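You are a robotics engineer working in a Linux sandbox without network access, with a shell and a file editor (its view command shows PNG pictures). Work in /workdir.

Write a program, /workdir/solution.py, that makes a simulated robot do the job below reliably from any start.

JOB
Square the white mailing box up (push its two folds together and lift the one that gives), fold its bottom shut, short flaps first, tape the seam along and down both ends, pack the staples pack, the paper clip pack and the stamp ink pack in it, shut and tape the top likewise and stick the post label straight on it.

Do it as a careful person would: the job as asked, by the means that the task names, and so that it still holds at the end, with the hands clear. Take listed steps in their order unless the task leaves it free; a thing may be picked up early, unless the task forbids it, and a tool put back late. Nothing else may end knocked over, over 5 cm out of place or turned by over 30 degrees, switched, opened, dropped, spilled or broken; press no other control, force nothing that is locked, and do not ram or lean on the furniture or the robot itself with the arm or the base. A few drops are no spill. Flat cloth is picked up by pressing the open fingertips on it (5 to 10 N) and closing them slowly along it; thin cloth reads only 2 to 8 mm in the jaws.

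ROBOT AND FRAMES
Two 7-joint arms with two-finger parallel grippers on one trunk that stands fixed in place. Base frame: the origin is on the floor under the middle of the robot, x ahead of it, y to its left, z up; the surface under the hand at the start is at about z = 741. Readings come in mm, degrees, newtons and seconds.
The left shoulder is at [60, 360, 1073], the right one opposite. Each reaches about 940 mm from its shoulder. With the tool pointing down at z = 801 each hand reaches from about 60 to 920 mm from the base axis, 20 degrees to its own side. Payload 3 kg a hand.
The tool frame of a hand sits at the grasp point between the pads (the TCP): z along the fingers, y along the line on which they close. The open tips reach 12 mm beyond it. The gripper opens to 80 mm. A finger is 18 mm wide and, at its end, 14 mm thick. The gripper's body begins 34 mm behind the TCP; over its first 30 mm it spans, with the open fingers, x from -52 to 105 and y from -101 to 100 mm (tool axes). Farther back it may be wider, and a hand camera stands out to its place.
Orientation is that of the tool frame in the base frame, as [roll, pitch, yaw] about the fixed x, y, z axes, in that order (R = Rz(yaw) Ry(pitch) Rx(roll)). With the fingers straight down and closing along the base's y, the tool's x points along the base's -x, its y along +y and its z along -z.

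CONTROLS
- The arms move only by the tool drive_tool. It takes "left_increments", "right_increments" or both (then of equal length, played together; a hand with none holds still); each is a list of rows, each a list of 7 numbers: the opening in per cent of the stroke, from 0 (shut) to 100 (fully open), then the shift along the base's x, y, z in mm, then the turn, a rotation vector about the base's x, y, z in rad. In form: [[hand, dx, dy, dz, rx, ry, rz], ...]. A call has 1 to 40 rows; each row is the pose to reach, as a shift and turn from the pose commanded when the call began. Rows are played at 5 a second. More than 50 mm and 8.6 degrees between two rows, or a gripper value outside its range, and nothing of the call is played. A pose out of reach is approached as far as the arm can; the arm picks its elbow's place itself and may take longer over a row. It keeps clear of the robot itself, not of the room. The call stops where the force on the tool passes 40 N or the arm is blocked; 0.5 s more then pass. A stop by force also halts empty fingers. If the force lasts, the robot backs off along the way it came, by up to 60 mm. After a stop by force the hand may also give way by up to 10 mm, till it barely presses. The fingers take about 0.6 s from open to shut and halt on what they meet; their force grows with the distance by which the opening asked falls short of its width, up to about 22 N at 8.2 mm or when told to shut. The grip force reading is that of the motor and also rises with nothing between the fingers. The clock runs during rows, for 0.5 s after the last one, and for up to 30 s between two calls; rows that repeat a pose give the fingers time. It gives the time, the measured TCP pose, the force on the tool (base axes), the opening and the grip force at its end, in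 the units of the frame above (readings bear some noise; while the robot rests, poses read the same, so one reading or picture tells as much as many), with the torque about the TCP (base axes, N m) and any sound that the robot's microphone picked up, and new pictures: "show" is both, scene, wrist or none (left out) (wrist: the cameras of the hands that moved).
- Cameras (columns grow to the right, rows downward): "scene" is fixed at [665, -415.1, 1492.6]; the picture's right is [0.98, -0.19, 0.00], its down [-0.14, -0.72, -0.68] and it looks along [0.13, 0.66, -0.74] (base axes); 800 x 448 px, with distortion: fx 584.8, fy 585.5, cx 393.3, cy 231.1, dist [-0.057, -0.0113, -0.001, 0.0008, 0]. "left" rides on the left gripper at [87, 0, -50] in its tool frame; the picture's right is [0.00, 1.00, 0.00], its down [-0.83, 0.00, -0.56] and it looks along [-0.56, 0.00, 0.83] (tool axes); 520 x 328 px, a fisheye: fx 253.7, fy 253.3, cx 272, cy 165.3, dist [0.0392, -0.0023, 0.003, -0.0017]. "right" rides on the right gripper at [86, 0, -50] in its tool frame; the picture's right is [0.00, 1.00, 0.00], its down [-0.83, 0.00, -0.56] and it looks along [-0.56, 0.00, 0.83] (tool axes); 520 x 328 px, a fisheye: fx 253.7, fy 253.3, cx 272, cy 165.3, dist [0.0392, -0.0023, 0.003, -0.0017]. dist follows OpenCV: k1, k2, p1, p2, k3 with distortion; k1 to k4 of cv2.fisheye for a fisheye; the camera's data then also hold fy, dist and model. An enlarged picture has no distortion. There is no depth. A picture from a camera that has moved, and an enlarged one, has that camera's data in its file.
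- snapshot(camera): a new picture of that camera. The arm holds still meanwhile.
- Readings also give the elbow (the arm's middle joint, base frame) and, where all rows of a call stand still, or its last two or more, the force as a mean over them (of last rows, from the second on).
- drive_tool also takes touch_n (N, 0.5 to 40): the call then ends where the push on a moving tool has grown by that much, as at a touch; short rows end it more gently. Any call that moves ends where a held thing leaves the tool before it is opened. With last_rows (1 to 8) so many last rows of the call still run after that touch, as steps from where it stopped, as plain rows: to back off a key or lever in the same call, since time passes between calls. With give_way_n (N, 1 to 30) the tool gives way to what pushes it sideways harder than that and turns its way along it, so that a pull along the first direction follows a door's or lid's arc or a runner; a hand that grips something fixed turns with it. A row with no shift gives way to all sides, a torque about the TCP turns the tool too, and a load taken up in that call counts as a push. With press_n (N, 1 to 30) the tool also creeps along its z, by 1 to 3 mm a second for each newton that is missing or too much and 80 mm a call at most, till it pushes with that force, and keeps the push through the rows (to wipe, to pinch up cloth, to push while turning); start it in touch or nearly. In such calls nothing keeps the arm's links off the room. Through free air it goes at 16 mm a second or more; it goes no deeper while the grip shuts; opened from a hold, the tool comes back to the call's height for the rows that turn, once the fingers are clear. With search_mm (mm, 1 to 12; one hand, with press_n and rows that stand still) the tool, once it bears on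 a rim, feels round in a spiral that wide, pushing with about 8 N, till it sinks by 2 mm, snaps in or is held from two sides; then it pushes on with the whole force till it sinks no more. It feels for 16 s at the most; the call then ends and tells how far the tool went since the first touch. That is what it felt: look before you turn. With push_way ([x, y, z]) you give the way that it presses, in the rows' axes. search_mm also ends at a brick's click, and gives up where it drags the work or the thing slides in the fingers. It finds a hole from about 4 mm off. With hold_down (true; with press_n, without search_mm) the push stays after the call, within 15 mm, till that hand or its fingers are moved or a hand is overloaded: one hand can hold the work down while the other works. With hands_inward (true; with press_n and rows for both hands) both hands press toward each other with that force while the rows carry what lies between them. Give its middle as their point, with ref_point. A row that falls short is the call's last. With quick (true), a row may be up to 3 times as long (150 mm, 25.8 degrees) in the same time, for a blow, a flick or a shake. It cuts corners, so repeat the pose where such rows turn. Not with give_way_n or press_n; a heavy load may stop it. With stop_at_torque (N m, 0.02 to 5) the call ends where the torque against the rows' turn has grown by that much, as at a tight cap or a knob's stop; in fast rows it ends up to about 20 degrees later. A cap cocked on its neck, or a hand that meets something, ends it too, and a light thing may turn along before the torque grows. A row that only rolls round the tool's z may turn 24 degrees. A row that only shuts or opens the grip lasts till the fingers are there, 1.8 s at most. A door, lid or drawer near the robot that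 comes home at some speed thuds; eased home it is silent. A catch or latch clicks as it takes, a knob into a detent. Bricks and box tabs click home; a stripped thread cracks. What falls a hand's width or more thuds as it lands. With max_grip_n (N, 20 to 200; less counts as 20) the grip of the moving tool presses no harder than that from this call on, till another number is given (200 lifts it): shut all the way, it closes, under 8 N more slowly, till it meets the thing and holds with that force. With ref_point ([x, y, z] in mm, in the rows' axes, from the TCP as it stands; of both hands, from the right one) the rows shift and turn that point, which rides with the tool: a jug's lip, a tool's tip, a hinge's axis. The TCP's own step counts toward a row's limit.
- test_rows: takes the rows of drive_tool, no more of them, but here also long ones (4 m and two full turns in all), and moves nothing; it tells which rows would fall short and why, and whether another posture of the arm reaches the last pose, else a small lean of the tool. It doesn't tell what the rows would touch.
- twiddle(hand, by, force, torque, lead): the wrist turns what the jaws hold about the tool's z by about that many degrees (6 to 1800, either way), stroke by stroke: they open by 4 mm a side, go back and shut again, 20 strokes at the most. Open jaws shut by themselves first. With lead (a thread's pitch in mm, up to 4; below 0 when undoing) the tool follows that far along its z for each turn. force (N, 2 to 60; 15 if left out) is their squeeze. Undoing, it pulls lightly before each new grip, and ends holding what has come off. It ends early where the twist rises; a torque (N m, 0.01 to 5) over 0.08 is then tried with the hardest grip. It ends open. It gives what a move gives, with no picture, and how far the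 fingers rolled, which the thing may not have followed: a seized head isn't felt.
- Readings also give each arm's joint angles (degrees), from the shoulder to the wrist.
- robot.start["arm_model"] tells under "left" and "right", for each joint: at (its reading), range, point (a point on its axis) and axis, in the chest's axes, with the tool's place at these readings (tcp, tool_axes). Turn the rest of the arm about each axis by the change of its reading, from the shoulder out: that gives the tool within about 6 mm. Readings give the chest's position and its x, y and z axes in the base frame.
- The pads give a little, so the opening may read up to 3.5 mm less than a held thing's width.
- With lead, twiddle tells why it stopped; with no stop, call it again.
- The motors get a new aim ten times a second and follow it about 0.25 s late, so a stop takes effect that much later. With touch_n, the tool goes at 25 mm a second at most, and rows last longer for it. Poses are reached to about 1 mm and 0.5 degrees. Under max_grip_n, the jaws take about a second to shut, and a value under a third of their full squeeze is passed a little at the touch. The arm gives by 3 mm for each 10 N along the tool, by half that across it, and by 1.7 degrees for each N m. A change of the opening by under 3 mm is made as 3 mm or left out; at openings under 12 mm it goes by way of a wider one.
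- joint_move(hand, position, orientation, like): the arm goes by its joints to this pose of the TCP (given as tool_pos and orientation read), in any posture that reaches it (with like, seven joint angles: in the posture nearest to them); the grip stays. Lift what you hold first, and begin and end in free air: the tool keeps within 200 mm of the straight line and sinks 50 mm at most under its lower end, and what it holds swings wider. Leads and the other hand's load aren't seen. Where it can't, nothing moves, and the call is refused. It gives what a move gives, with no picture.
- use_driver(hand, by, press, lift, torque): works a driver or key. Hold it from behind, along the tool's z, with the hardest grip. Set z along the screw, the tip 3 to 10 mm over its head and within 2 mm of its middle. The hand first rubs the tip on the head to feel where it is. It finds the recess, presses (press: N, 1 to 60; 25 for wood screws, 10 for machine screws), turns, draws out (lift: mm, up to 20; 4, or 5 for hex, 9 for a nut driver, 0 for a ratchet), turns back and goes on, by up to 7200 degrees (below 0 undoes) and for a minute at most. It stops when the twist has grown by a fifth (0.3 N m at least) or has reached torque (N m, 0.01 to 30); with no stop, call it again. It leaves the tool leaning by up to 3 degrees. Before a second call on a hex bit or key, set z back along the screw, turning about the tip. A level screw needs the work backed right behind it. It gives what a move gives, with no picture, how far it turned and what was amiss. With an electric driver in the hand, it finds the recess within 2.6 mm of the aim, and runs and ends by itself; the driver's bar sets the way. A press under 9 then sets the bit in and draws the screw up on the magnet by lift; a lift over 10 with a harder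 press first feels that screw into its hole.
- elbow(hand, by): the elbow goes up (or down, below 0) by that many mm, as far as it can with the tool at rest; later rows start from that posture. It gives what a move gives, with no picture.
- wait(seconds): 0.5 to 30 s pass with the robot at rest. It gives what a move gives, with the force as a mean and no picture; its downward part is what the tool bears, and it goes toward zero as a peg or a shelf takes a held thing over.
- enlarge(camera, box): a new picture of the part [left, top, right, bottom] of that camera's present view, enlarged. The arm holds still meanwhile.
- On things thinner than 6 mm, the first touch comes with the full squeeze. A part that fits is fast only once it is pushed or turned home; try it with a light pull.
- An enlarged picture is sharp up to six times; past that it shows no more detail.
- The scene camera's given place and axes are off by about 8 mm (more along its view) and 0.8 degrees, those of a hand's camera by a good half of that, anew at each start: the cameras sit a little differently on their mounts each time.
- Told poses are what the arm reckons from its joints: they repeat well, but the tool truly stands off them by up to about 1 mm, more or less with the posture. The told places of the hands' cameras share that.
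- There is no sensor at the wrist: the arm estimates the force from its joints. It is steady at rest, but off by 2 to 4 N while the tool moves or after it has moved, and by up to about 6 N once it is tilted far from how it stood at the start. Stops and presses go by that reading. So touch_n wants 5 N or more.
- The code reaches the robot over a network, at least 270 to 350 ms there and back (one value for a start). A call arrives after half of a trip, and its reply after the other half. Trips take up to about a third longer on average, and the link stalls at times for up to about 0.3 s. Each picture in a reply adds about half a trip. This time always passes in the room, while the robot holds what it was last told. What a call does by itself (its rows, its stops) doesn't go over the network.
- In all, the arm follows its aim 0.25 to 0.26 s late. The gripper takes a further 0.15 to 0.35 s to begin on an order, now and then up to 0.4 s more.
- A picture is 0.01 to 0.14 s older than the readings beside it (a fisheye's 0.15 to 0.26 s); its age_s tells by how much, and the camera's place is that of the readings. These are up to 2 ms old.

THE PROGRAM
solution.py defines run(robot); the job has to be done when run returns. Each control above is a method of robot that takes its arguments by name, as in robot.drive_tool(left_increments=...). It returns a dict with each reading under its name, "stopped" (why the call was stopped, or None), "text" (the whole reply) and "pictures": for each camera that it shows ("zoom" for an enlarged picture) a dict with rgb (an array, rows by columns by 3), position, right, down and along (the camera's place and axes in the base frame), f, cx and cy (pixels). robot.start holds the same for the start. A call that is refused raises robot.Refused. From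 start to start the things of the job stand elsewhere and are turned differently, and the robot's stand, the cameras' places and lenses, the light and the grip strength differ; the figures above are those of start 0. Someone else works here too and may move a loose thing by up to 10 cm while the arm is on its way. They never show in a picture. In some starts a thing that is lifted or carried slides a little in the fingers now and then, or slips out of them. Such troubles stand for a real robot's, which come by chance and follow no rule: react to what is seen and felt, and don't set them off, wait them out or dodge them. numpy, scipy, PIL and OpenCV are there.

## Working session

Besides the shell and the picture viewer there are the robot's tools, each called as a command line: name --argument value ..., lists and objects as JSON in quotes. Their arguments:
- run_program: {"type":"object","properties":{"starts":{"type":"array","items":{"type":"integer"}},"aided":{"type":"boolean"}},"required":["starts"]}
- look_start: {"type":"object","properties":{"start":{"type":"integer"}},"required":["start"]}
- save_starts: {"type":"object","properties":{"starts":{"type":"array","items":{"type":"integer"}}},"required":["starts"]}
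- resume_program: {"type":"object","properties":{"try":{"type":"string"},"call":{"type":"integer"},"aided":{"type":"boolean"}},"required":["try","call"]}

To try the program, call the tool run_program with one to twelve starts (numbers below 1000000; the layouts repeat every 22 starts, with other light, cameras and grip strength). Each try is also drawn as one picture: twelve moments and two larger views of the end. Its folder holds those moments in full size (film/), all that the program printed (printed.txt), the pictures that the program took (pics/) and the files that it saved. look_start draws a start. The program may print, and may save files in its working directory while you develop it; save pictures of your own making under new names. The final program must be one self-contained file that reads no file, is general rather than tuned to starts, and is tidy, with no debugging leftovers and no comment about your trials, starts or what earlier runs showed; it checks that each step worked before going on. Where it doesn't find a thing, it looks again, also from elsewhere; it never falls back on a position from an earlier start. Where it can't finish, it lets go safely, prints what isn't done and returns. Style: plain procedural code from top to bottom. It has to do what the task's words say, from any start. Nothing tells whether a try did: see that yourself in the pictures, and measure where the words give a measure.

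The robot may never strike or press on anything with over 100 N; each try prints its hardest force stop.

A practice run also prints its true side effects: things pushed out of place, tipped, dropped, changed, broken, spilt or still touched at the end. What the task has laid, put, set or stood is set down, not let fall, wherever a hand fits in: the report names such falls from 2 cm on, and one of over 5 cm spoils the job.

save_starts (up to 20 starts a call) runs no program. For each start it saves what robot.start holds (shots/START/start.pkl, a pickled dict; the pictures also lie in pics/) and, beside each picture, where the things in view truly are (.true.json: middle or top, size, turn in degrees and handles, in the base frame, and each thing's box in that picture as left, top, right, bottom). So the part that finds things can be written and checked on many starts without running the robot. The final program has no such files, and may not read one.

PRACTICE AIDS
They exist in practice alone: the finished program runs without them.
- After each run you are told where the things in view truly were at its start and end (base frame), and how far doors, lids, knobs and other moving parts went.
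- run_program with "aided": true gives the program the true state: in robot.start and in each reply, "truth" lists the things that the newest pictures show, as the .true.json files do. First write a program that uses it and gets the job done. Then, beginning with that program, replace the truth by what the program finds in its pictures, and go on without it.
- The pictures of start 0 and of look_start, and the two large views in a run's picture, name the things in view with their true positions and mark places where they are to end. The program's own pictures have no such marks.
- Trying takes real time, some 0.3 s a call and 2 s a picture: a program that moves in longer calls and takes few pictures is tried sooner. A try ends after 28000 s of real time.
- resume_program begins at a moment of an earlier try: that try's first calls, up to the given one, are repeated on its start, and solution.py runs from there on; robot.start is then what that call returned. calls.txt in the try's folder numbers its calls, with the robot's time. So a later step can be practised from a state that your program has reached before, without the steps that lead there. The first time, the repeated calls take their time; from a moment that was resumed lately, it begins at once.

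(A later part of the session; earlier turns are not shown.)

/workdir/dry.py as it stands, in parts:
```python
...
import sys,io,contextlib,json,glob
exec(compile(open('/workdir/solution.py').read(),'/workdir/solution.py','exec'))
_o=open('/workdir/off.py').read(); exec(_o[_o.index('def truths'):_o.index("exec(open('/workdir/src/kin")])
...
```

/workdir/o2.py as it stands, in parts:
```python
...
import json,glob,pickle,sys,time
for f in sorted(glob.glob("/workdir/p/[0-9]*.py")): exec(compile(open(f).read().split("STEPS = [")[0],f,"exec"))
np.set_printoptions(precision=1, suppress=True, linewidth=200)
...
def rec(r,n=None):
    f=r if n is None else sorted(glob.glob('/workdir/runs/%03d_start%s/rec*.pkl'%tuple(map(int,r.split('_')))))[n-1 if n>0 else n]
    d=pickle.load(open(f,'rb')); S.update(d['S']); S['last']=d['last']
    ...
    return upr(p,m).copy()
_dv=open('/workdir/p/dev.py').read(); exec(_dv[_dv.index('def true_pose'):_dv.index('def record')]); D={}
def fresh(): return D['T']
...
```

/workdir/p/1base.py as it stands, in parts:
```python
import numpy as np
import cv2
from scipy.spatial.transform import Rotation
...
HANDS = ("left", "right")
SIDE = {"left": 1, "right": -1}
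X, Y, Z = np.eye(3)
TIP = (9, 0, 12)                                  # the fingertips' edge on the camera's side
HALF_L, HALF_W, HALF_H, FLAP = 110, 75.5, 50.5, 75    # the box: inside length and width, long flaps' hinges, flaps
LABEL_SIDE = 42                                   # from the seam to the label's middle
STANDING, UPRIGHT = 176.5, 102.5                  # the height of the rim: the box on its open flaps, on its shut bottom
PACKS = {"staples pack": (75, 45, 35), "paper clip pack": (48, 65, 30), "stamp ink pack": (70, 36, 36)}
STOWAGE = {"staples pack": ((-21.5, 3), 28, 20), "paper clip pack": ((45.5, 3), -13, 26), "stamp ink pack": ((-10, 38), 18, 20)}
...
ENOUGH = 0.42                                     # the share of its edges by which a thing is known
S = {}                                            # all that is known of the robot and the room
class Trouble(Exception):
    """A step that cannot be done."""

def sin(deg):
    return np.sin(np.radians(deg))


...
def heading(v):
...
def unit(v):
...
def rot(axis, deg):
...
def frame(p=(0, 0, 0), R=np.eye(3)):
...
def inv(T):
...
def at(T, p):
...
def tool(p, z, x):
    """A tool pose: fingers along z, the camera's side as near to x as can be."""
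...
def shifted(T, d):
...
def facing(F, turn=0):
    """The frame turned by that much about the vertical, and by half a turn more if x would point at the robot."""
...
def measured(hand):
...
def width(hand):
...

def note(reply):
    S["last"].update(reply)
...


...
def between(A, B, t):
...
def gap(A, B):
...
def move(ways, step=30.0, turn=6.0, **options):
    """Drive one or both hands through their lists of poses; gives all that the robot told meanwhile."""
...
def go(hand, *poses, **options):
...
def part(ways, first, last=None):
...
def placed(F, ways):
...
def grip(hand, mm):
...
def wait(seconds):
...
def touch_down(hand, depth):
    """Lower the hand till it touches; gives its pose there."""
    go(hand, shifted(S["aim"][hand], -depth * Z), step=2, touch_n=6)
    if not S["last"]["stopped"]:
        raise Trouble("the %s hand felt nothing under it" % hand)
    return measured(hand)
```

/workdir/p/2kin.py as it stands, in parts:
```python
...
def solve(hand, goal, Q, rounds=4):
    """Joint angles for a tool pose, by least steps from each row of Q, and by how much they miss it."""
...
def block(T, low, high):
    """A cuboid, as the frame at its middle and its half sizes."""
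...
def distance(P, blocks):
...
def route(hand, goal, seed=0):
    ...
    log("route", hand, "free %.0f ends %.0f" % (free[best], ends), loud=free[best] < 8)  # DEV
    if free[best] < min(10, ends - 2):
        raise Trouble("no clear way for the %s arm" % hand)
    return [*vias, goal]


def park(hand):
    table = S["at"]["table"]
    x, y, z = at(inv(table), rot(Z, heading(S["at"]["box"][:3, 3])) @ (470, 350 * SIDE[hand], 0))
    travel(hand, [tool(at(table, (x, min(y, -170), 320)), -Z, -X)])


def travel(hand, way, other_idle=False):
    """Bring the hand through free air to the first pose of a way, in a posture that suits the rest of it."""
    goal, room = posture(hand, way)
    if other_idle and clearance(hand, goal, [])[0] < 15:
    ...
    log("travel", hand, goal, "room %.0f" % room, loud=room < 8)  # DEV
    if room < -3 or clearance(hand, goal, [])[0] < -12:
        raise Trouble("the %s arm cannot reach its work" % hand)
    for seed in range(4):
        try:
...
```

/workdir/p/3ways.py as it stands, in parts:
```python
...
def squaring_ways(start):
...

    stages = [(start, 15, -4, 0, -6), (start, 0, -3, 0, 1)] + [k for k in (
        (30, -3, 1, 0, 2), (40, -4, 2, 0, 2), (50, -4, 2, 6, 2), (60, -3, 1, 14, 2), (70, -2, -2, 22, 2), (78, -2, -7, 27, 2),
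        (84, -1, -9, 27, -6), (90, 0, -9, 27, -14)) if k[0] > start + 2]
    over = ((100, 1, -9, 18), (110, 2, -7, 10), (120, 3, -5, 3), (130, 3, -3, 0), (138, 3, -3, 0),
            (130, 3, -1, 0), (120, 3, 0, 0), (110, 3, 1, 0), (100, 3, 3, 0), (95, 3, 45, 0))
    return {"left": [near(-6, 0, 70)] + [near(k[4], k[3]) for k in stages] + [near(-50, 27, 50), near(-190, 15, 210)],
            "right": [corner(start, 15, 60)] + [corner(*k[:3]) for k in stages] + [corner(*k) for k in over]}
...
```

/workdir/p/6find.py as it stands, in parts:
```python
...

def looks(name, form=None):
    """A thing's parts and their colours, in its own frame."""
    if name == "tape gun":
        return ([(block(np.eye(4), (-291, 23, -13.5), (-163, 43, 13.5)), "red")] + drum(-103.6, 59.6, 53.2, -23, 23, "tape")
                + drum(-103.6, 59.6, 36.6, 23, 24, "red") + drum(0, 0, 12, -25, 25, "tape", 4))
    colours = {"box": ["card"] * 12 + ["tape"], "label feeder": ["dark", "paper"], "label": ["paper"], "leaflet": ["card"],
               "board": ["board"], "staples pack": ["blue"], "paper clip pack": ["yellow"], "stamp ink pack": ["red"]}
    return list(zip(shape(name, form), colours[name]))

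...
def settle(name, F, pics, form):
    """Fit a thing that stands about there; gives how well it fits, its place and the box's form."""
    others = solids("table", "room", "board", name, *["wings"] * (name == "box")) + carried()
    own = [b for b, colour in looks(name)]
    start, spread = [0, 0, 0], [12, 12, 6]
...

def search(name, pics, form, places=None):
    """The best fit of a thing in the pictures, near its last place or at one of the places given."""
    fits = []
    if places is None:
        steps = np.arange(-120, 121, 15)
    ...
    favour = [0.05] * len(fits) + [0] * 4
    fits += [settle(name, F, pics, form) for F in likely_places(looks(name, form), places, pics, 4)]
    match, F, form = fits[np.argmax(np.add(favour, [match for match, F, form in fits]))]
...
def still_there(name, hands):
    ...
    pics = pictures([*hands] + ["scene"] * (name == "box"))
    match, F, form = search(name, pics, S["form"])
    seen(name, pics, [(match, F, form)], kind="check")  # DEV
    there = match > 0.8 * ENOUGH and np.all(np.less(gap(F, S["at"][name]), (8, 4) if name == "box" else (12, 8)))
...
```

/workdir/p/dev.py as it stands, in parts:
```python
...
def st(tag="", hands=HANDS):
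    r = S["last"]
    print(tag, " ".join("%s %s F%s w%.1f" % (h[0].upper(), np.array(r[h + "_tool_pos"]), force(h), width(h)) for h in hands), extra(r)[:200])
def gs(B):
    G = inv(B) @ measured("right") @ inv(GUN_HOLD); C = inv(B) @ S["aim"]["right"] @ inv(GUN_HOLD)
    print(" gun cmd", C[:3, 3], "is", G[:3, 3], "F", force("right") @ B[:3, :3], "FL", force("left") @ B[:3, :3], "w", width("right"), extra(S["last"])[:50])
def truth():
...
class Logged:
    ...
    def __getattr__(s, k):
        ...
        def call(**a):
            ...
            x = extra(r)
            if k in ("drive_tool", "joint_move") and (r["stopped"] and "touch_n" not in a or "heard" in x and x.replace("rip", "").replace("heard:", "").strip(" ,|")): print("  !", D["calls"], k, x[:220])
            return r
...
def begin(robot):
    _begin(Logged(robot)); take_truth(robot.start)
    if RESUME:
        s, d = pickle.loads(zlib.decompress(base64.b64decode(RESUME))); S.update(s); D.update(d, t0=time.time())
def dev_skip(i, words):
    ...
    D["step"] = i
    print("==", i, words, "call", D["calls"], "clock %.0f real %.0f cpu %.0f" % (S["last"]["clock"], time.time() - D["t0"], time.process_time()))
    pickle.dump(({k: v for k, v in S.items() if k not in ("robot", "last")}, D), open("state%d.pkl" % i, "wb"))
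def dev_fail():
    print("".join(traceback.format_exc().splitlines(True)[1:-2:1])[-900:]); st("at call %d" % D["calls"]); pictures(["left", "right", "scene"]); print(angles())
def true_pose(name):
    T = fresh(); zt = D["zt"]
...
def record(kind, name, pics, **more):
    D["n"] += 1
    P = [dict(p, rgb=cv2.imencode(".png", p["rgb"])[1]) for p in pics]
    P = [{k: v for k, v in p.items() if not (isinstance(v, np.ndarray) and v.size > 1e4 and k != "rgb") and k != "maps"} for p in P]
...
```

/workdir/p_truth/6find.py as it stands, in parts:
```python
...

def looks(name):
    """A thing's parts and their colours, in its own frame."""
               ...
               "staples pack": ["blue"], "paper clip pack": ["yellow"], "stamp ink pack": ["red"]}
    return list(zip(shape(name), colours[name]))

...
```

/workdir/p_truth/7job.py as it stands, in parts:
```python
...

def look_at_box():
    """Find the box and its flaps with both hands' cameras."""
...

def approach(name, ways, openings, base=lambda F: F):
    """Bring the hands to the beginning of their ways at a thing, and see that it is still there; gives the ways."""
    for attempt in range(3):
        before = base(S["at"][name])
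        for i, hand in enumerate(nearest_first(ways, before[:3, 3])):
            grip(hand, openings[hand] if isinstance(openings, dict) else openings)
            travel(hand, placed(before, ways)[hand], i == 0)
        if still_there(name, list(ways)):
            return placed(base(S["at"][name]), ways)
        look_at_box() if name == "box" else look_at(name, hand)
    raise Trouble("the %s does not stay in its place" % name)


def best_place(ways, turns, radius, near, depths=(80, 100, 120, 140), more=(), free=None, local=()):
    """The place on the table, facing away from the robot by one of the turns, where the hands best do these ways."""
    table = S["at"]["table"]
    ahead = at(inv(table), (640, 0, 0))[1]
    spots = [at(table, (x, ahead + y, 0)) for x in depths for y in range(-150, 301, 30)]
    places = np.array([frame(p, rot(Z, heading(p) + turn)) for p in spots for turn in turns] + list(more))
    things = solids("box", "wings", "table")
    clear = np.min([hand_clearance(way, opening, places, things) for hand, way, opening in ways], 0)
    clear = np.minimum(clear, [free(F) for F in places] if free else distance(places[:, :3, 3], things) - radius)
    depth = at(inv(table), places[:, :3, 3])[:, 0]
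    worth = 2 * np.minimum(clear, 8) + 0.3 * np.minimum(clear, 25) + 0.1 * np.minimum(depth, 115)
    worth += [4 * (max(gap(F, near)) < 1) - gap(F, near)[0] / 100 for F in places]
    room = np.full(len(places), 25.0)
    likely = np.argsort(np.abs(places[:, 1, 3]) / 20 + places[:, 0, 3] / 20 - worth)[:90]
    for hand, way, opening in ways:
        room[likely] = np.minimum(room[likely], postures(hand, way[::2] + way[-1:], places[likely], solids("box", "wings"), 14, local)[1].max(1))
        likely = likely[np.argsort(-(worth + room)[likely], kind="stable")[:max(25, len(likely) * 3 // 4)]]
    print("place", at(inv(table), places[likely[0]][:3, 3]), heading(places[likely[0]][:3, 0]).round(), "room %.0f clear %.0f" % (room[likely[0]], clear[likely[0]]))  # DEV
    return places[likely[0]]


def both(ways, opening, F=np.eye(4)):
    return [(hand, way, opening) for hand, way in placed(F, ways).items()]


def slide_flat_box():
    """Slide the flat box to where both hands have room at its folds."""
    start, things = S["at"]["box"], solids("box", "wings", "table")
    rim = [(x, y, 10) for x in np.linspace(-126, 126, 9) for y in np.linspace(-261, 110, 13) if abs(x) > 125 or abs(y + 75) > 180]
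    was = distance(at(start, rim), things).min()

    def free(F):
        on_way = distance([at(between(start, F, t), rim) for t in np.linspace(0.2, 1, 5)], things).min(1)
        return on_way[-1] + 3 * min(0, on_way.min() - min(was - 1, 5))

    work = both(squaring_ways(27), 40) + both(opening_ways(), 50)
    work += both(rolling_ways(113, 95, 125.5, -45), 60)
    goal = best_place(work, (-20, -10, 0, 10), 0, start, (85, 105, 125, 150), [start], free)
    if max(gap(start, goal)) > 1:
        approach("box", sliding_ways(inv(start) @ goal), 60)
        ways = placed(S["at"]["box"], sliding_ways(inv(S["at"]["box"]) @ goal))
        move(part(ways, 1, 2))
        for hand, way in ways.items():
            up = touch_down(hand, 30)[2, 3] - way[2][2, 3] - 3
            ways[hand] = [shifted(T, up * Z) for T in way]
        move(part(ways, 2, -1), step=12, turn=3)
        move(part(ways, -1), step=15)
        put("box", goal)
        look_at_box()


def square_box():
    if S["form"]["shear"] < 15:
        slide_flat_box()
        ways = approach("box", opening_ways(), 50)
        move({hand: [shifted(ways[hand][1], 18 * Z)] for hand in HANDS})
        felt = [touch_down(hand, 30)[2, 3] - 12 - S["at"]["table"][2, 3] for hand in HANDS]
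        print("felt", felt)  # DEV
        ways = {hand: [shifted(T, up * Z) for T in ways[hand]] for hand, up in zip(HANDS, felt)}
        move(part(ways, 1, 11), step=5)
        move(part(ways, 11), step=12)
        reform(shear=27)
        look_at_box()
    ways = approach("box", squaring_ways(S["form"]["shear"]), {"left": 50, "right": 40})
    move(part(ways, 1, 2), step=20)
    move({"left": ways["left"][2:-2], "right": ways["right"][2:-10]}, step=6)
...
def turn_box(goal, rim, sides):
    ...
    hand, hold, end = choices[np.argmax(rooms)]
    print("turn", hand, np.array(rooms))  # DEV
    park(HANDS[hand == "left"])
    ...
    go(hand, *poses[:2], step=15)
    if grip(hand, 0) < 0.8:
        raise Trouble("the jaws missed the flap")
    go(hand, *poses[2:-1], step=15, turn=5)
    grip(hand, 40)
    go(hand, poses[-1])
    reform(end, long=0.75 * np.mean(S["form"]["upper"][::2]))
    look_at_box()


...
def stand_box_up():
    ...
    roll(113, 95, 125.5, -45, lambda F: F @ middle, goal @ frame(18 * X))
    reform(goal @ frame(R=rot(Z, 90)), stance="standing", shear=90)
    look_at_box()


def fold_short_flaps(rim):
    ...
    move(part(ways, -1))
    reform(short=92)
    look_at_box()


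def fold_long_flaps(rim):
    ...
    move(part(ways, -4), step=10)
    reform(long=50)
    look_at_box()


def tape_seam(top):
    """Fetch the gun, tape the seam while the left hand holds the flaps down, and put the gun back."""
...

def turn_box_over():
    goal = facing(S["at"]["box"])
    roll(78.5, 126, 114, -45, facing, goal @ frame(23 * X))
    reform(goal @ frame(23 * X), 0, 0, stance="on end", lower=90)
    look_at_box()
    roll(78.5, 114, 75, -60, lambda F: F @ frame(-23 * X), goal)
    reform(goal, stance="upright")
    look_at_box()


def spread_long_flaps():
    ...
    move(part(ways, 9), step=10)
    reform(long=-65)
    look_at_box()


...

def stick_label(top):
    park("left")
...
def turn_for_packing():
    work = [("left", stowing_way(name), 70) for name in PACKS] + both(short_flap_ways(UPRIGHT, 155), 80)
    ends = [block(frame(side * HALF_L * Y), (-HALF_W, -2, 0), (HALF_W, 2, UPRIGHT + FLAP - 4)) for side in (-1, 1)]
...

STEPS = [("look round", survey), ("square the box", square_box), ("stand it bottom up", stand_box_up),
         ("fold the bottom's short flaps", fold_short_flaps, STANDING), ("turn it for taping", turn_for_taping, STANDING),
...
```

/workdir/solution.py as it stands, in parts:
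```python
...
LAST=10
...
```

View /workdir/v/a.png

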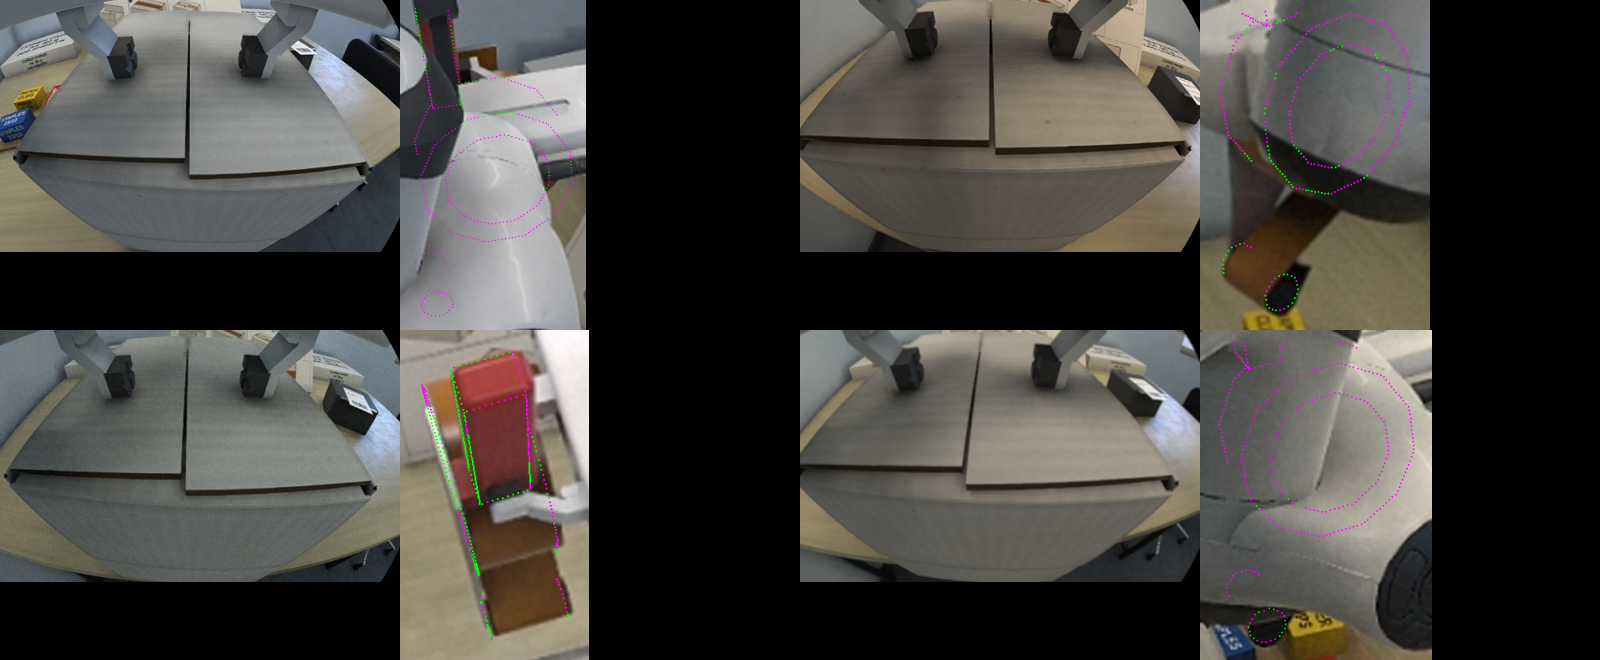

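```bash
cd /workdir && cat > sub.py <<'E'
def sub(f,a,b,n=1):
    s=open(f).read(); assert s.count(a)>=1,(f,a); assert n==0 or s.count(a)==n,(f,a,s.count(a)); open(f,'w').write(s.replace(a,b))
def fn(f,name,new):
    """replace a whole top-level function"""
    import re
    s=open(f).read(); m=re.search(r'^def %s\(.*?(?=\n\n\n|\n*\Z)'%name,s,re.S|re.M); assert m,name
    open(f,'w').write(s[:m.start()]+new.strip('\n')+s[m.end():] if new else s[:m.start()]+s[m.end()+3:])
E
python3 - <<'E'
from sub import *
f='p/6find.py'
fn(f,'locate','''
def locate(name, pics, places=None):
    """Take note of where the pictures show a thing, if they do."""
    match, F, form = search(name, pics, places)
    seen(name, pics, match, F, form, "locate" if places is None else "all")  # DEV
    if match > ENOUGH:
        S["form"] = form
        put(name, F)
    return match > ENOUGH
''')
sub(f,'def search(name, pics, form, places=None):','def search(name, pics, places=None):')
sub(f,'    fits = []\n','    fits, form = [], S["form"]\n')
sub(f,'looks(name, form)','looks(name)'); sub(f,'def looks(name, form=None):','def looks(name):'); sub(f,'zip(shape(name, form), colours','zip(shape(name), colours')
sub(f,'search(name, pics, S["form"])','search(name, pics)'); sub(f,'seen(name, pics, [(match, F, form)], kind="check")','seen(name, pics, match, F, form, "check")')
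sub(f,'''        return ([(block(np.eye(4), (-291, 23, -13.5), (-163, 43, 13.5)), "red")] + drum(-103.6, 59.6, 53.2, -23, 23, "tape")
''','''        handle = block(np.eye(4), (-291, 23, -13.5), (-163, 43, 13.5))
        ribbon = block(frame((-10.7, -5.4, 0), rot(Z, 117)), (0, -0.4, -24), (96, 0.4, 24))
        return ([(handle, "red"), (ribbon, "tape")] + drum(-103.6, 59.6, 53.2, -23, 23, "tape")
''')
fn(f,'in_hand','''
def seen_hold(hand, camera):
    """The hand's hold on its load as a camera shows it: the load may have slid and turned between the pads."""
    name, hold = S["held"][hand]

    def slid(x):
        return hold @ frame((x[0], 0, x[1]), rot(Y, x[2]))

    def model(x):
        return [(measured(hand) @ inv(slid(x)) @ T, half) for (T, half), colour in looks(name)], S["mount"]

    pics = pictures([camera])
    x, match = fit(model, [0, 0, 0], [4, 3, 5], pics, [], (40, 24, 12, 4, 2.5, 2), 2.5)
    held(hand, pics, x, match)  # DEV
    return slid(x) if match > 0.8 * ENOUGH else hold
''')
f='p/3ways.py'
sub(f,'''    stages = [(start, 15, -4, 0, -6), (start, 0, -3, 0, 1)] + [k for k in (
        (30, -3, 1, 0, 2), (40, -4, 2, 0, 2), (50, -4, 2, 6, 2), (60, -3, 1, 14, 2), (70, -2, -2, 22, 2), (78, -2, -7, 27, 2),
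        (84, -1, -9, 27, -6), (90, 0, -9, 27, -14)) if k[0] > start + 2]
''','''    lean = np.clip(0.8 * start - 34, 0, 27)
    stages = [(start, 15, -4, lean, -6), (start, 0, -3, lean, 1)] + [k for k in (
        (30, -3, 1, 0, 2), (40, -4, 2, 0, 2), (50, -4, 2, 6, 2), (60, -3, 1, 14, 2), (70, -2, -2, 22, 2), (78, -2, -7, 27, 2),
        (84, -1, -9, 27, -6), (90, 0, -9, 27, -14)) if k[0] > start + 2]
''')
sub(f,'[near(-6, 0, 70)]','[near(-6, lean, 70)]')
f='p/2kin.py'
fn(f,'park','''
def park(hand):
    """Bring a hand out of the way; the tape gun stays hanging, over its place."""
    if holds(hand, "tape gun"):
        return travel(hand, [S["at"]["tape gun"] @ raising_way()[-1] @ GUN_HOLD])
    table = S["at"]["table"]
    x, y, z = at(inv(table), rot(Z, heading(S["at"].get("box", frame(X))[:3, 3])) @ (470, 350 * SIDE[hand], 0))
    travel(hand, [tool(at(table, (x, min(y, -170), 320)), -Z, -X)])
''')
sub('p/1base.py','''def note(reply):''','''def holds(hand, name):
    return S["held"].get(hand, [None])[0] == name


def note(reply):''')
sub('p/1base.py','''def sin(deg):''','''def check(good, complaint):
    if not good:
        raise Trouble(complaint)


def sin(deg):''')
sub('p/1base.py','''    if not S["last"]["stopped"]:
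        raise Trouble("the %s hand felt nothing under it" % hand)
''','''    check(S["last"]["stopped"], "the %s hand felt nothing under it" % hand)
''')
sub(f,'''    if free[best] < min(10, ends - 2):
        raise Trouble("no clear way for the %s arm" % hand)
''','''    check(free[best] >= min(10, ends - 2), "no clear way for the %s arm" % hand)
''')
sub(f,'''    if room < -3 or clearance(hand, goal, [])[0] < -12:
        raise Trouble("the %s arm cannot reach its work" % hand)
''','''    check(room >= -3 and clearance(hand, goal, [])[0] >= -12, "the %s arm cannot reach its work" % hand)
''')

f='p/7job.py'
fn(f,'look_at_box','')
fn(f,'look_at','''
def look_at(name, hands=HANDS):
    """Find a thing with the free hands' cameras; failing that, look from elsewhere and all over the table."""
    hands = [hand for hand in hands if hand not in S["held"]]
    for swing, farther in ((0, 0), (20, 80), (-10, 0), (35, 40)):
        before = S["at"][name]
        middle = at(before, np.mean([T[:3, 3] for T, half in shape(name)], 0))
        for i, hand in enumerate(nearest_first(hands, middle)):
            if name == "box":
                view(hand, middle, heading(middle) + (swing - 62) * SIDE[hand], 400 + farther, 52, i == 0)
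            else:
                view(hand, middle, heading(middle - 360 * SIDE[hand] * Y) + swing * SIDE[hand], 300 + farther, 56)
        pics = pictures(hands)
        if not locate(name, pics):
            locate(name, pics + pictures(["scene"]), all_over(name))
        elif gap(before, S["at"][name])[0] < 50:
            return pics
    raise Trouble("the %s was not found as it should be" % name)


def expect(F=None, **form):
    """See that the box has become so; if not, it is taken to be as it was."""
    place, old = S["at"]["box"], dict(S["form"])
    reform(F, **form)
    try:
        return look_at("box")
    except Trouble:
        reform(place, **old)
        raise
''')
fn(f,'approach','''
def approach(name, ways, openings, base=lambda F: F):
    """Bring the hands to the beginning of their ways at a thing, and see that it is still there; gives the ways."""
    confirmed = False
    for attempt in range(4):
        before = S["at"][name]
        for i, hand in enumerate(nearest_first(ways, before[:3, 3])):
            grip(hand, openings[hand] if isinstance(openings, dict) else openings)
            travel(hand, placed(base(before), ways)[hand], i == 0)
        if still_there(name, list(ways)) or confirmed:
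            return placed(base(S["at"][name]), ways)
        look_at(name, HANDS if name == "box" else list(ways))
        confirmed = gap(before, S["at"][name])[0] < 5
    raise Trouble("the %s does not stay in its place" % name)


def look_over_table(swing):
    """Pictures of both ends of the table and of its middle."""
    pics = []
    for hand, x, y in (("left", 250, -520), ("left", 280, -280), ("right", 250, -680), ("right", 180, -980))[not swing::1 + (not swing)]:
        point = at(S["at"]["table"], (x, y, 30))
        view(hand, point, heading(point - 360 * SIDE[hand] * Y) + swing * SIDE[hand], 350, 56)
        pics += pictures([hand])
    return pics + pictures(["scene"])


def find_all(names, pics):
    """Search the table for things, in these pictures and then in others; gives the names of those not found."""
    for swing in (20, -10, None):
        names = [name for name in names if not locate(name, pics, all_over(name))]
        if not names or swing is None:
            return names
        pics = look_over_table(swing)


def feel_table():
    """The table's height, felt at a free spot."""
    down, table = tool(12 * Z, -Z, -X), S["at"]["table"]
    spots = [table @ frame((x, y, 0)) for x in (60, 100) for y in range(-420, -200, 30)]
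    clear = hand_clearance([down], 30, spots, solids("table", "room"))
    T = spots[np.argmax(np.minimum(clear, 45))] @ down
    grip("left", 30)
    travel("left", [shifted(T, 130 * Z), T], True)
    go("left", shifted(T, 25 * Z), step=20)
    height = touch_down("left", 50)[2, 3] - 12.3
    go("left", shifted(T, 130 * Z))
    return height


def survey():
    """Find the table and the flat box, set the cameras right on the box, then find the other things."""
    S.update(at={}, solids={}, form=dict(stance="lying", shear=2, upper=[0, 0, 0, 0], lower=0, taped=False))
    S["mount"] = {camera: np.zeros(6) for camera in (*HANDS, "scene")}
    for attempt in range(3):
        first = pictures(S["mount"])
        S["white"] = {pic["name"]: guess_white(pic) for pic in first}
        if find_table(first, TABLE_HEIGHT):
            break
        move({hand: [shifted(S["aim"][hand], (-30, 0, 50))] for hand in HANDS})
    check("table" in S["at"], "the table was not found")
    locate("leaflet", first, all_over("leaflet"))
    check(not find_all(["box"], first), "the flat box was not found")
    middle, pics = at(S["at"]["box"], -75 * Y), []
    for hand in HANDS[::-1]:
        park(HANDS[hand == "left"])
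        for azimuth, far, slope in ((-85, 320, 68), (20, 330, 50), (-30, 270, 50)):
            view(hand, middle + 40 * SIDE[hand] * Y, heading(middle) + azimuth * SIDE[hand], far, slope)
            pics += pictures([hand])
    pics += look_over_table(0)
    check(locate("box", pics[:6]) and calibrate(pics, 10), "the box does not lie still")
    find_table(first + pics, S["at"]["box"][2, 3])
    find_all(["leaflet", "board"], first + pics)
    missing = find_all([*PACKS, "tape gun", "label feeder"], pics[6:])
    check(not missing, "not found: " + ", ".join(missing))
    up = feel_table() - S["at"]["table"][2, 3]
    for name, F in S["at"].items():
        put(name, shifted(F, up * Z))
    calibrate(pics, 0.1)
    find_table(first + pics, S["at"]["table"][2, 3])
    put("box", shifted(S["at"]["box"], (S["at"]["table"] - S["at"]["box"])[2, 3] * Z))
    surveyed(first + pics)  # DEV
    look_at("box")
''')
fn(f,'slide_flat_box','''
def slide_flat_box():
    """Slide the flat box clear of its neighbours and on to where both hands have room at its folds."""
    start, things = S["at"]["box"], solids("box", "wings", "table")
    rim = [(x, y, z) for x in np.linspace(-126, 126, 13) for y in np.linspace(-261, 110, 17) for z in (5, 20)
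           if abs(x) > 125 or abs(y + 75) > 180]

    def margin(F):
        return distance(at(F, rim), things).min()

    steps = [frame((x, y, 0)) for x in (-15, 0) for y in range(-60, 61, 10)]
    aside = max(steps, key=lambda step: min(margin(start @ step), 6) - np.linalg.norm(step[:3, 3]) / 20)
    was = margin(start @ aside)

    def free(F):
        on_way = distance([at(between(start @ aside, F, t), rim) for t in np.linspace(0.2, 1, 5)], things).min(1)
        return on_way[-1] + 3 * min(0, on_way.min() - min(was - 1, 5))

    work = both(squaring_ways(27), 40) + both(opening_ways(), 50) + both(rolling_ways(113, 95, 125.5, -45), 60)
    goal = best_place(work, (-20, -10, 0, 10), 0, start, (85, 105, 125, 150), [start], free)
    if max(gap(start, goal)) > 1:
        approach("box", sliding_ways(aside, inv(start) @ goal), 60)
        check(gap(start, S["at"]["box"])[0] < 15, "the box has been moved")
        ways = placed(S["at"]["box"], sliding_ways(aside, inv(S["at"]["box"]) @ goal))
        move(part(ways, 1, 2))
        for hand, way in ways.items():
            up = touch_down(hand, 30)[2, 3] - way[2][2, 3] - 3
            ways[hand] = [shifted(T, up * Z) for T in way]
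        move(part(ways, 2, -1), step=12, turn=3)
        move(part(ways, -1), step=15)
        expect(goal)
        check(np.all(np.less(gap(goal, S["at"]["box"]), (25, 8))), "the box did not slide to its place")


def lift_fold():
    if S["form"]["shear"] > 15:
        return
    ways = approach("box", opening_ways(), 50)
    move({hand: [shifted(ways[hand][1], 18 * Z)] for hand in HANDS})
    felt = [touch_down(hand, 30)[2, 3] - 12 - S["at"]["table"][2, 3] for hand in HANDS]
    log("felt", felt)  # DEV
    check(max(felt) < 4, "a finger came down on the box")
    ways = {hand: [shifted(T, up * Z) for T in ways[hand]] for hand, up in zip(HANDS, felt)}
    move(part(ways, 1, 11), step=5)
    move(part(ways, 11), step=12)
    expect(shear=27)
    check(S["form"]["shear"] > 15, "the fold did not stay up")
''')
fn(f,'square_box','''
def square_box():
    if S["form"]["shear"] > 80:
        return
    ways = approach("box", squaring_ways(S["form"]["shear"]), {"left": 50, "right": 40})
    move(part(ways, 1, 2), step=20)
    move({"left": ways["left"][2:-2], "right": ways["right"][2:-10]}, step=6)
    go("left", *ways["left"][-2:])
    go("right", *ways["right"][-10:-5], step=6)
    wait(3 if S["form"]["shear"] < 60 else 20)
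    go("right", *ways["right"][-5:], step=6)
    expect(shear=90)
    check(S["form"]["shear"] > 80, "the box does not stay square")
''')
sub(f,'''    if grip(hand, 0) < 0.8:
        raise Trouble("the jaws missed the flap")
''','''    check(grip(hand, 0) > 0.8, "the jaws missed the flap")
''')
sub(f,'''    reform(end, long=0.75 * np.mean(S["form"]["upper"][::2]))
    look_at_box()
''','''    expect(end, long=0.75 * np.mean(S["form"]["upper"][::2]))
    check(np.all(np.less(gap(end, S["at"]["box"]), (25, 8))), "the box did not turn to its place")
''')
sub(f,'print("turn", hand','log("turn", hand'); sub(f,'print("place"','log("place"')
sub(f,'''    reform(goal @ frame(R=rot(Z, 90)), stance="standing", shear=90)
    look_at_box()
''','''    expect(goal @ frame(R=rot(Z, 90)), stance="standing", shear=90)
''')
sub(f,'''    reform(short=92)
    look_at_box()
''','''    expect(short=92)
    check(min(S["form"]["upper"][1::2]) > 82, "a short flap springs up too far")
''')
sub(f,'''    reform(long=50)
    look_at_box()
''','''    expect(long=50)
    check(min(S["form"]["upper"][::2]) > 38, "a long flap springs up too far")
''')
fn(f,'tape_seam','''
def fetch_gun():
    look_at("tape gun", ["right"])
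    way = approach("tape gun", {"right": [shifted(GUN_HOLD, 100 * Z)] + [T @ GUN_HOLD for T in raising_way()]}, 60)["right"]
    go("right", *way[:2], step=20)
    check(abs(grip("right", 0) - 22) < 3, "the jaws missed the gun's handle")
    take("right", "tape gun", GUN_HOLD)
    go("right", *way[2:], step=15, turn=4)


def put_gun_back():
    F, hold = S["at"]["tape gun"], S["held"]["right"][1]
    way = [F @ T @ hold for T in raising_way()[::-1]]
    travel("right", way)
    go("right", *way, step=12, turn=4)
    grip("right", 60)
    del S["held"]["right"]
    go("right", shifted(way[-1], 100 * Z))
    put("tape gun", F)


def run_tape(top):
    """Run the gun up the far end, along the seam and down the near end, while the left hand holds the flaps down."""
    def legs(F):
        return [[F @ T @ S["held"]["right"][1] for T in way] for way in taping_way(top)]

    F = facing(S["at"]["box"])
    travel("right", sum(legs(F)[:3], []), True)
    view("left", at(F, (HALF_L + 20, 0, top + 75)), heading(F[:3, 0]) - 15, 330, 32, False)
    take("right", "tape gun", seen_hold("right", "left"))
    check(width("right") > 19, "the gun has slipped out")
    pressing = approach("box", {"left": holding_way(top)}, 60, facing)["left"]
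    go("left", *pressing[:2], step=15)
    go("left", pressing[2], step=6)
    F = facing(S["at"]["box"])
    first, second, cut, away = legs(F)
    travel("right", first + second + cut)
    go("right", *first[1:3], step=15)
    heard = go("right", first[3], step=3)
    gs(F)  # DEV
    wall = (inv(first[3]) @ measured("right"))[1, 3]
    F = F @ frame(np.clip(wall - 5, -4, 4) * X)
    first, second, cut, away = legs(F)
    for T in first[4:]:
        heard += go("right", T, step=6)
        gs(F)  # DEV
        check(width("right") < 24, "the gun's roller is caught")
    check("rip" in heard, "the tape did not take hold")
    go("left", pressing[3], step=8)
    grip("left", 80)
    go("left", *pressing[4:7])
    go("left", pressing[7], step=5)
    for T in second:
        go("right", T, step=6, turn=3)
        gs(F)  # DEV
    for T in cut:
        told = go("right", T, turn=2)
        gs(F)  # DEV
        if "snap" in told:
            break
    go("right", *away, step=10)
    go("left", pressing[6], pressing[5], step=10)


def tape_seam(top):
    if not holds("right", "tape gun"):
        fetch_gun()
    run_tape(top)
    put_gun_back()
    pics = expect(long=90, short=90, taped=True)
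    F = facing(S["at"]["box"])
    for hand, end, azimuth, slope in (("left", 1, -115, 50), ("right", -1, 25, 38)):
        view(hand, at(F, (end * HALF_L, 0, top - 20)), heading(F[:3, 0]) + azimuth, 320, slope)
        pics += pictures([hand])
    seam = [(x, y, top + 2) for x in range(-100, 101, 10) for y in (-8, 8)]
    ends = [[(end * (HALF_L + 4), y, top - down) for down in range(8, 33, 4) for y in (-8, 8)] for end in (1, -1)]
    shares = [coloured(pics, at(F, P), "tape", S["solids"]["box"]) for P in (seam, *ends)]
    log("tape", np.round(shares, 2), loud=not min(shares) > .9); record("tape", "box", pics)  # DEV
    if np.any(np.less(shares, 0.6)):
        reform(taped=False)
        raise Trouble("the tape does not lie all along the seam")
''')
fn(f,'turn_box_over','''
def turn_box_over():
    if S["form"]["stance"] == "standing":
        goal = facing(S["at"]["box"]) @ frame(23 * X)
        roll(78.5, 126, 114, -45, facing, goal)
        expect(goal, short=0, long=0, stance="on end", lower=90, taped=False)
    goal = S["at"]["box"] @ frame(-23 * X)
    roll(78.5, 114, 75, -60, lambda F: F @ frame(-23 * X), goal)
    expect(goal, stance="upright")
''')
sub(f,'''    reform(long=-65)
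    look_at_box()
''','''    expect(long=-65)
    check(max(S["form"]["upper"][::2]) < -50, "a long flap does not stay open")
''')
fn(f,'stow','''
def pick_pack(name):
    """Take a pack with the left hand; gives the hold as its camera shows it."""
    look_at(name, ["left"])
    F, size = S["at"][name], PACKS[name][1]
    choices = [(F @ frame(R=rot(Z, turn)), pack_hold(name, more), more) for more in (0, 5, 10, 15) for turn in (0, 180)]
    rooms = [min(10, posture("left", [shifted(F @ hold, 50 * Z), F @ hold])[1]) - more / 2 for F, hold, more in choices]
    F, hold, more = choices[np.argmax(rooms)]
    log("hold", np.array(rooms))  # DEV
    put(name, F)
    above, on = approach(name, {"left": [hold @ frame(-70 * Z), hold]}, min(80, size + 24))["left"]
    go("left", above, on, step=15)
    check(abs(grip("left", size - 5) - size) < 3.8, "the jaws missed the " + name)
    st(name, ["left"])  # DEV
    take("left", name, hold)
    S["first sight"] = seen_hold("left", "left")
    go("left", shifted(on, 15 * Z), shifted(above, 20 * Z), step=15)


def set_pack_down(way):
    """Lower the left hand's pack through its poses and let go of it."""
    name, hold = S["held"]["left"]
    way = [T @ hold for T in way]
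    go("left", *way[:-1], step=15)
    go("left", way[-1], step=4)
    st("down", ["left"])  # DEV
    grip("left", min(80, PACKS[name][1] + 14))
    del S["held"]["left"]
    go("left", shifted(way[-1], 30 * Z), step=8)
    go("left", way[0])


def stow(name):
    def way(hold):
        return stowing_way(name, np.clip(np.degrees(np.arcsin(hold[0, 2])) - STOWAGE[name][2], -15, 20))

    if not holds("left", name):
        pick_pack(name)
    hold, size = S["held"]["left"][1], PACKS[name][1]
    approach("box", {"left": [T @ hold for T in way(hold)]}, size - 5, lambda F: facing(F, 90))
    check(width("left") > size - 4.2, "the %s has slipped out" % name)
    sight = seen_hold("left", "left")
    hold, S["first sight"] = hold @ inv(S["first sight"]) @ sight, sight
    take("left", name, hold)
    F = facing(S["at"]["box"], 90)
    set_pack_down([F @ T for T in way(hold)])
    lid = [np.multiply(PACKS[name], (x, y, 1)) for x in np.linspace(-0.4, 0.4, 9) for y in np.linspace(-0.4, 0.4, 9)]
    pics = pictures(["left"])
    share = coloured(pics, at(F @ stowing_way(name)[-1], lid), looks(name)[0][1], S["solids"]["box"])
    log(name, "share %.2f" % share, loud=not share > .55); record("stowed", name, pics)  # DEV
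    check(share > 0.3, "the %s is not seen in the box" % name)
''')
fn(f,'stick_label','''
def peel_label():
    look_at("label feeder", ["right"])
    way = approach("label feeder", {"right": peeling_way()}, 80)["right"]
    go("right", *way[:2], step=15)
    go("right", *way[2:5], step=5)
    grip("right", 40)
    go("right", way[5], step=5)
    grip("right", 0)
    go("right", *[S["at"]["label feeder"] @ frame(d) @ peeling_way()[-1] for d in ((-6, 0, 18), (-16, 0, 48), (-36, 0, 108))], step=8)
    record("peeled", None, pictures(["right"]))  # DEV
    take("right", "label", np.eye(4))


def stick_label(top):
    if not holds("right", "label"):
        park("left")
        peel_label()
    ways = approach("box", {"right": labelling_ways(top)["right"]}, 0, facing)
    go("right", *ways["right"], step=5)
    del S["held"]["right"]
    F = facing(S["at"]["box"])
    pin = placed(F, labelling_ways(top))["left"]
    grip("left", 50)
    travel("left", pin)
    go("left", *pin[1:], step=6)
    grip("right", 10)
    go("right", S["aim"]["right"] @ frame(-35 * Z), step=2)
    go("right", shifted(S["aim"]["right"], 60 * Z))
    go("left", pin[1], pin[0], step=10)
    put("label", F @ frame((0, LABEL_SIDE, top + 1)))


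def smooth_label(top):
    way = approach("box", {"left": smoothing_way(top)}, 0, facing)["left"]
    go("left", *way, step=5)
    check(locate("label", look_at("box")), "the label is not seen on the box")
    label = inv(facing(S["at"]["box"])) @ S["at"]["label"]
    log("label", label[:3, 3], heading(label[:3, 0]), loud=True)  # DEV
    check(abs(label[1, 0]) < sin(10), "the label is not straight")
''')
sub(f,'work = [("left", stowing_way(name), 70) for name in PACKS] + both(short_flap_ways(UPRIGHT, 155), 80)','work = [("left", [T @ pack_hold(name) for T in stowing_way(name)], 70) for name in PACKS] + both(short_flap_ways(UPRIGHT, 155), 80)')
s=open(f).read(); s=s[:s.index('STEPS = [')]+'''def back_off():
    """Draw both hands away from what they touch, the right one first, and forget loads that they have lost."""
    for hand in HANDS[::-1]:
        if hand in S["held"] and not holds(hand, "label") and width(hand) < S["grip"][hand] + 0.8:
            del S["held"][hand]
        here = measured(hand)
        ways = [[shifted(here, far * unit(d)) for far in (25, 50, 90)] for d in (Z, Z - 2 * here[:3, 2], Z + SIDE[hand] * Y, Z + X, Z - X)]
        free = [sum(clearance(hand, solve(hand, T, joints(hand))[0], solids())[0] for T in way) for way in ways]
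        with suppress(Trouble):
            if hand not in S["held"]:
                grip(hand, max(S["grip"][hand], 30))
            if clearance(hand, joints(hand), solids())[0] < 40:
                go(hand, *ways[np.argmax(free)], step=10)


def let_go():
    """Put down what the hands hold and bring them clear."""
    back_off()
    with suppress(Trouble):
        if holds("right", "tape gun"):
            put_gun_back()
        if "left" in S["held"]:
            name, hold = S["held"]["left"]
            way = [shifted(S["at"][name], up * Z) for up in (100, 12, 0)]
            travel("left", [T @ hold for T in way], True)
            set_pack_down(way)
    for hand in HANDS if "table" in S["at"] else ():
        with suppress(Trouble):
            park(hand)


STEPS = [("find the things", survey), ("slide the flat box clear", slide_flat_box), ("lift its fold", lift_fold),
         ("square it up", square_box), ("stand it bottom up", stand_box_up),
         ("fold the bottom's short flaps", fold_short_flaps, STANDING), ("turn it for taping", turn_for_taping, STANDING),
         ("fold the bottom's long flaps", fold_long_flaps, STANDING), ("tape the bottom", tape_seam, STANDING + 1.5),
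         ("turn it over", turn_box_over), ("spread the top's long flaps", spread_long_flaps),
         ("turn it for packing", turn_for_packing), *[("pack the " + name, stow, name) for name in PACKS],
         ("fold the top's short flaps", fold_short_flaps, UPRIGHT), ("turn it back for taping", turn_for_taping, UPRIGHT),
         ("fold the top's long flaps", fold_long_flaps, UPRIGHT), ("tape the top", tape_seam, UPRIGHT + 1.5),
         ("stick the label on", stick_label, UPRIGHT + 1.5), ("press the label down", smooth_label, UPRIGHT + 1.5)]


def carry_out(words, step, *arguments):
    """Do a step; where it goes wrong, back off, look at the box and try again."""
    for attempt in range(3):
        try:
            if attempt:
                back_off()
            if attempt and step is not survey:
                look_at("box")
            step(*arguments)
            return True
        except (Trouble, S["robot"].Refused) as trouble:
            print("Could not %s: %s." % (words, trouble))
            dev_fail()  # DEV
    return False


def run(robot):
    begin(robot)
    for i, step in enumerate(STEPS):
        if dev_skip(i, step[0]):  # DEV
            continue  # DEV
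        if not carry_out(*step):
            print("Not done:", "; ".join(step[0] for step in STEPS[i:]))
            break
    if dev_end():  # DEV
        return  # DEV
    let_go()
'''
open(f,'w').write(s)
sub('p/1base.py','import numpy as np\n','from contextlib import suppress\n\nimport numpy as np\n')
sub('p/1base.py','TIP = (9','TABLE_HEIGHT = 741                                # about; it is felt before the work begins\nTIP = (9')
sub('p/6find.py','''    others = solids("table", "room", "board", name, *["wings"] * (name == "box")) + carried()''','''    others = solids("table", "room", "board", "label", name, *["wings"] * (name == "box")) + carried()''')

f='p/dev.py'
sub(f,'    print(tag, " ".join(','    log(tag, " ".join(')
sub(f,'''inv(GUN_HOLD); C = inv(B) @ S["aim"]["right"] @ inv(GUN_HOLD)
    print(''','''inv(S["held"]["right"][1]); C = inv(B) @ S["aim"]["right"] @ inv(S["held"]["right"][1])
    log(''')
sub(f,'    print("==", i, words,','    log("==", i, words,')
sub(f,'''"heard" in x and x.replace("rip", "")''','''"heard" in x and x.replace("rip", "").replace("snap", "")''')
sub(f,'''print("  !", D["calls"], k, x[:220])''','''log("  !", D["calls"], k, x[:160], loud=True)''')
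sub(f,'''    print("".join(traceback.format_exc().splitlines(True)[1:-2:1])[-900:]); st("at call %d" % D["calls"]); pictures(["left", "right", "scene"]); print(angles())
''','''    log("".join(traceback.format_exc().splitlines(True)[1:])[-1200:]); st("at call %d" % D["calls"]); print("  call", D["calls"]); record("fail", None, pictures(["left", "right", "scene"])); log(angles())
def dev_end():
    print("end: step", D["step"], "calls", D["calls"], "clock %.0f real %.0f" % (S["last"]["clock"], time.time() - D["t0"]))
    if LAST < 99: D["step"] += 1; pickle.dump(({k: v for k, v in S.items() if k not in ("robot", "last")}, D), open("state%d.pkl" % D["step"], "wb"))
    return LAST < 99
def off(A, B):
    e = inv(A) @ B; return np.r_[e[:3, 3], (heading(e[:3, 0]) + 90) % 180 - 90]
def seen(name, pics, match, F, form, kind):
    G = true_pose(name) if "zt" in D else None
    fl = lambda f: np.r_[f["shear"], f["upper"]]
    e = off(G, F) if G is not None else None
    log(" ", kind, name, "rec", D["n"] + 1, "%.2f" % match, "moved", off(S["at"][name], F)[[0, 1, 3]] if name in S["at"] else None, "err", e,
        *((fl(form).round(), (fl(form) - fl(true_form())).round() if "zt" in D else "") if name == "box" else ()),
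        loud=D["step"] > 0 and (match < .45 or kind != "check" and e is not None and np.abs(e[[0, 1, 3]]).max() > 4))
    record(kind, name, pics if D["step"] else [], fit=(match, F, form))
def held(hand, pics, x, match):
    log("  held", S["held"][hand][0], "rec", D["n"] + 1, "%.2f" % match, x); record("held", None, pics, x=x)
def surveyed(pics):
    log("surveyed z err", S["at"]["table"][2, 3] - D.get("zt", np.nan)); record("calib", "box", pics, all=dict(D["T"]))
''')
sub(f,'''take_truth(robot.start)
''','''take_truth(robot.start)
    if "box" in D["T"] and not RESUME: D["zt"] = min(t["foot_top_z"][0] - 8 * k.endswith("pack") for k, t in D["T"].items() if k.endswith(("pack", "gun")))
''')
sub(f,'''    P = [dict(p, rgb=cv2.imencode''','''    if D.get("dry"): return
    P = [dict(p, rgb=cv2.imencode''')
E
cat > b.py <<'E'
# usage: b.py [final|see] [last=N] [run_start step]
import sys,glob,re,pickle,base64,zlib,py_compile,os
open('/workdir/solution.py','w').write('def run(robot): print("BUILD FAILED")\n'); a=sys.argv[1:]; mode=a.pop(0); last=99
if a and a[0].startswith('last='): last=int(a.pop(0)[5:])
s="".join(open(f).read() for f in sorted(glob.glob('/workdir/p/[0-9]*.py')))
if mode=='final': s="".join(l for l in s.splitlines(True) if not l.rstrip().endswith('# DEV'))
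else:
    res=None
    if a:
        k=a[0].split('_'); d=glob.glob('/workdir/runs/%03d_start%s'%(int(k[0]),k[1] if k[1:] else '*'))[0]; raw=open(d+'/state%s.pkl'%a[1],'rb').read(); res=base64.b64encode(zlib.compress(raw))
        print("resume",os.path.basename(d),"call",pickle.loads(raw)[1]["calls"])
    dev=open('/workdir/p/dev.py').read()+"RESUME=%r\nLAST=%d\n"%(res,last)
    k=s.index("STEPS = ["); s=s[:k]+dev+"\n\n"+s[k:]
open('/workdir/solution.py','w').write(s); py_compile.compile('/workdir/solution.py',doraise=True)
E
python3 b.py see && (python3 -m pyflakes solution.py 2>&1 | head); grep -n "look_at_box\|S\[\"load\"\]" p/[0-9]*.py p/dev.py
```

```text
python3.13: No module named pyflakes
```

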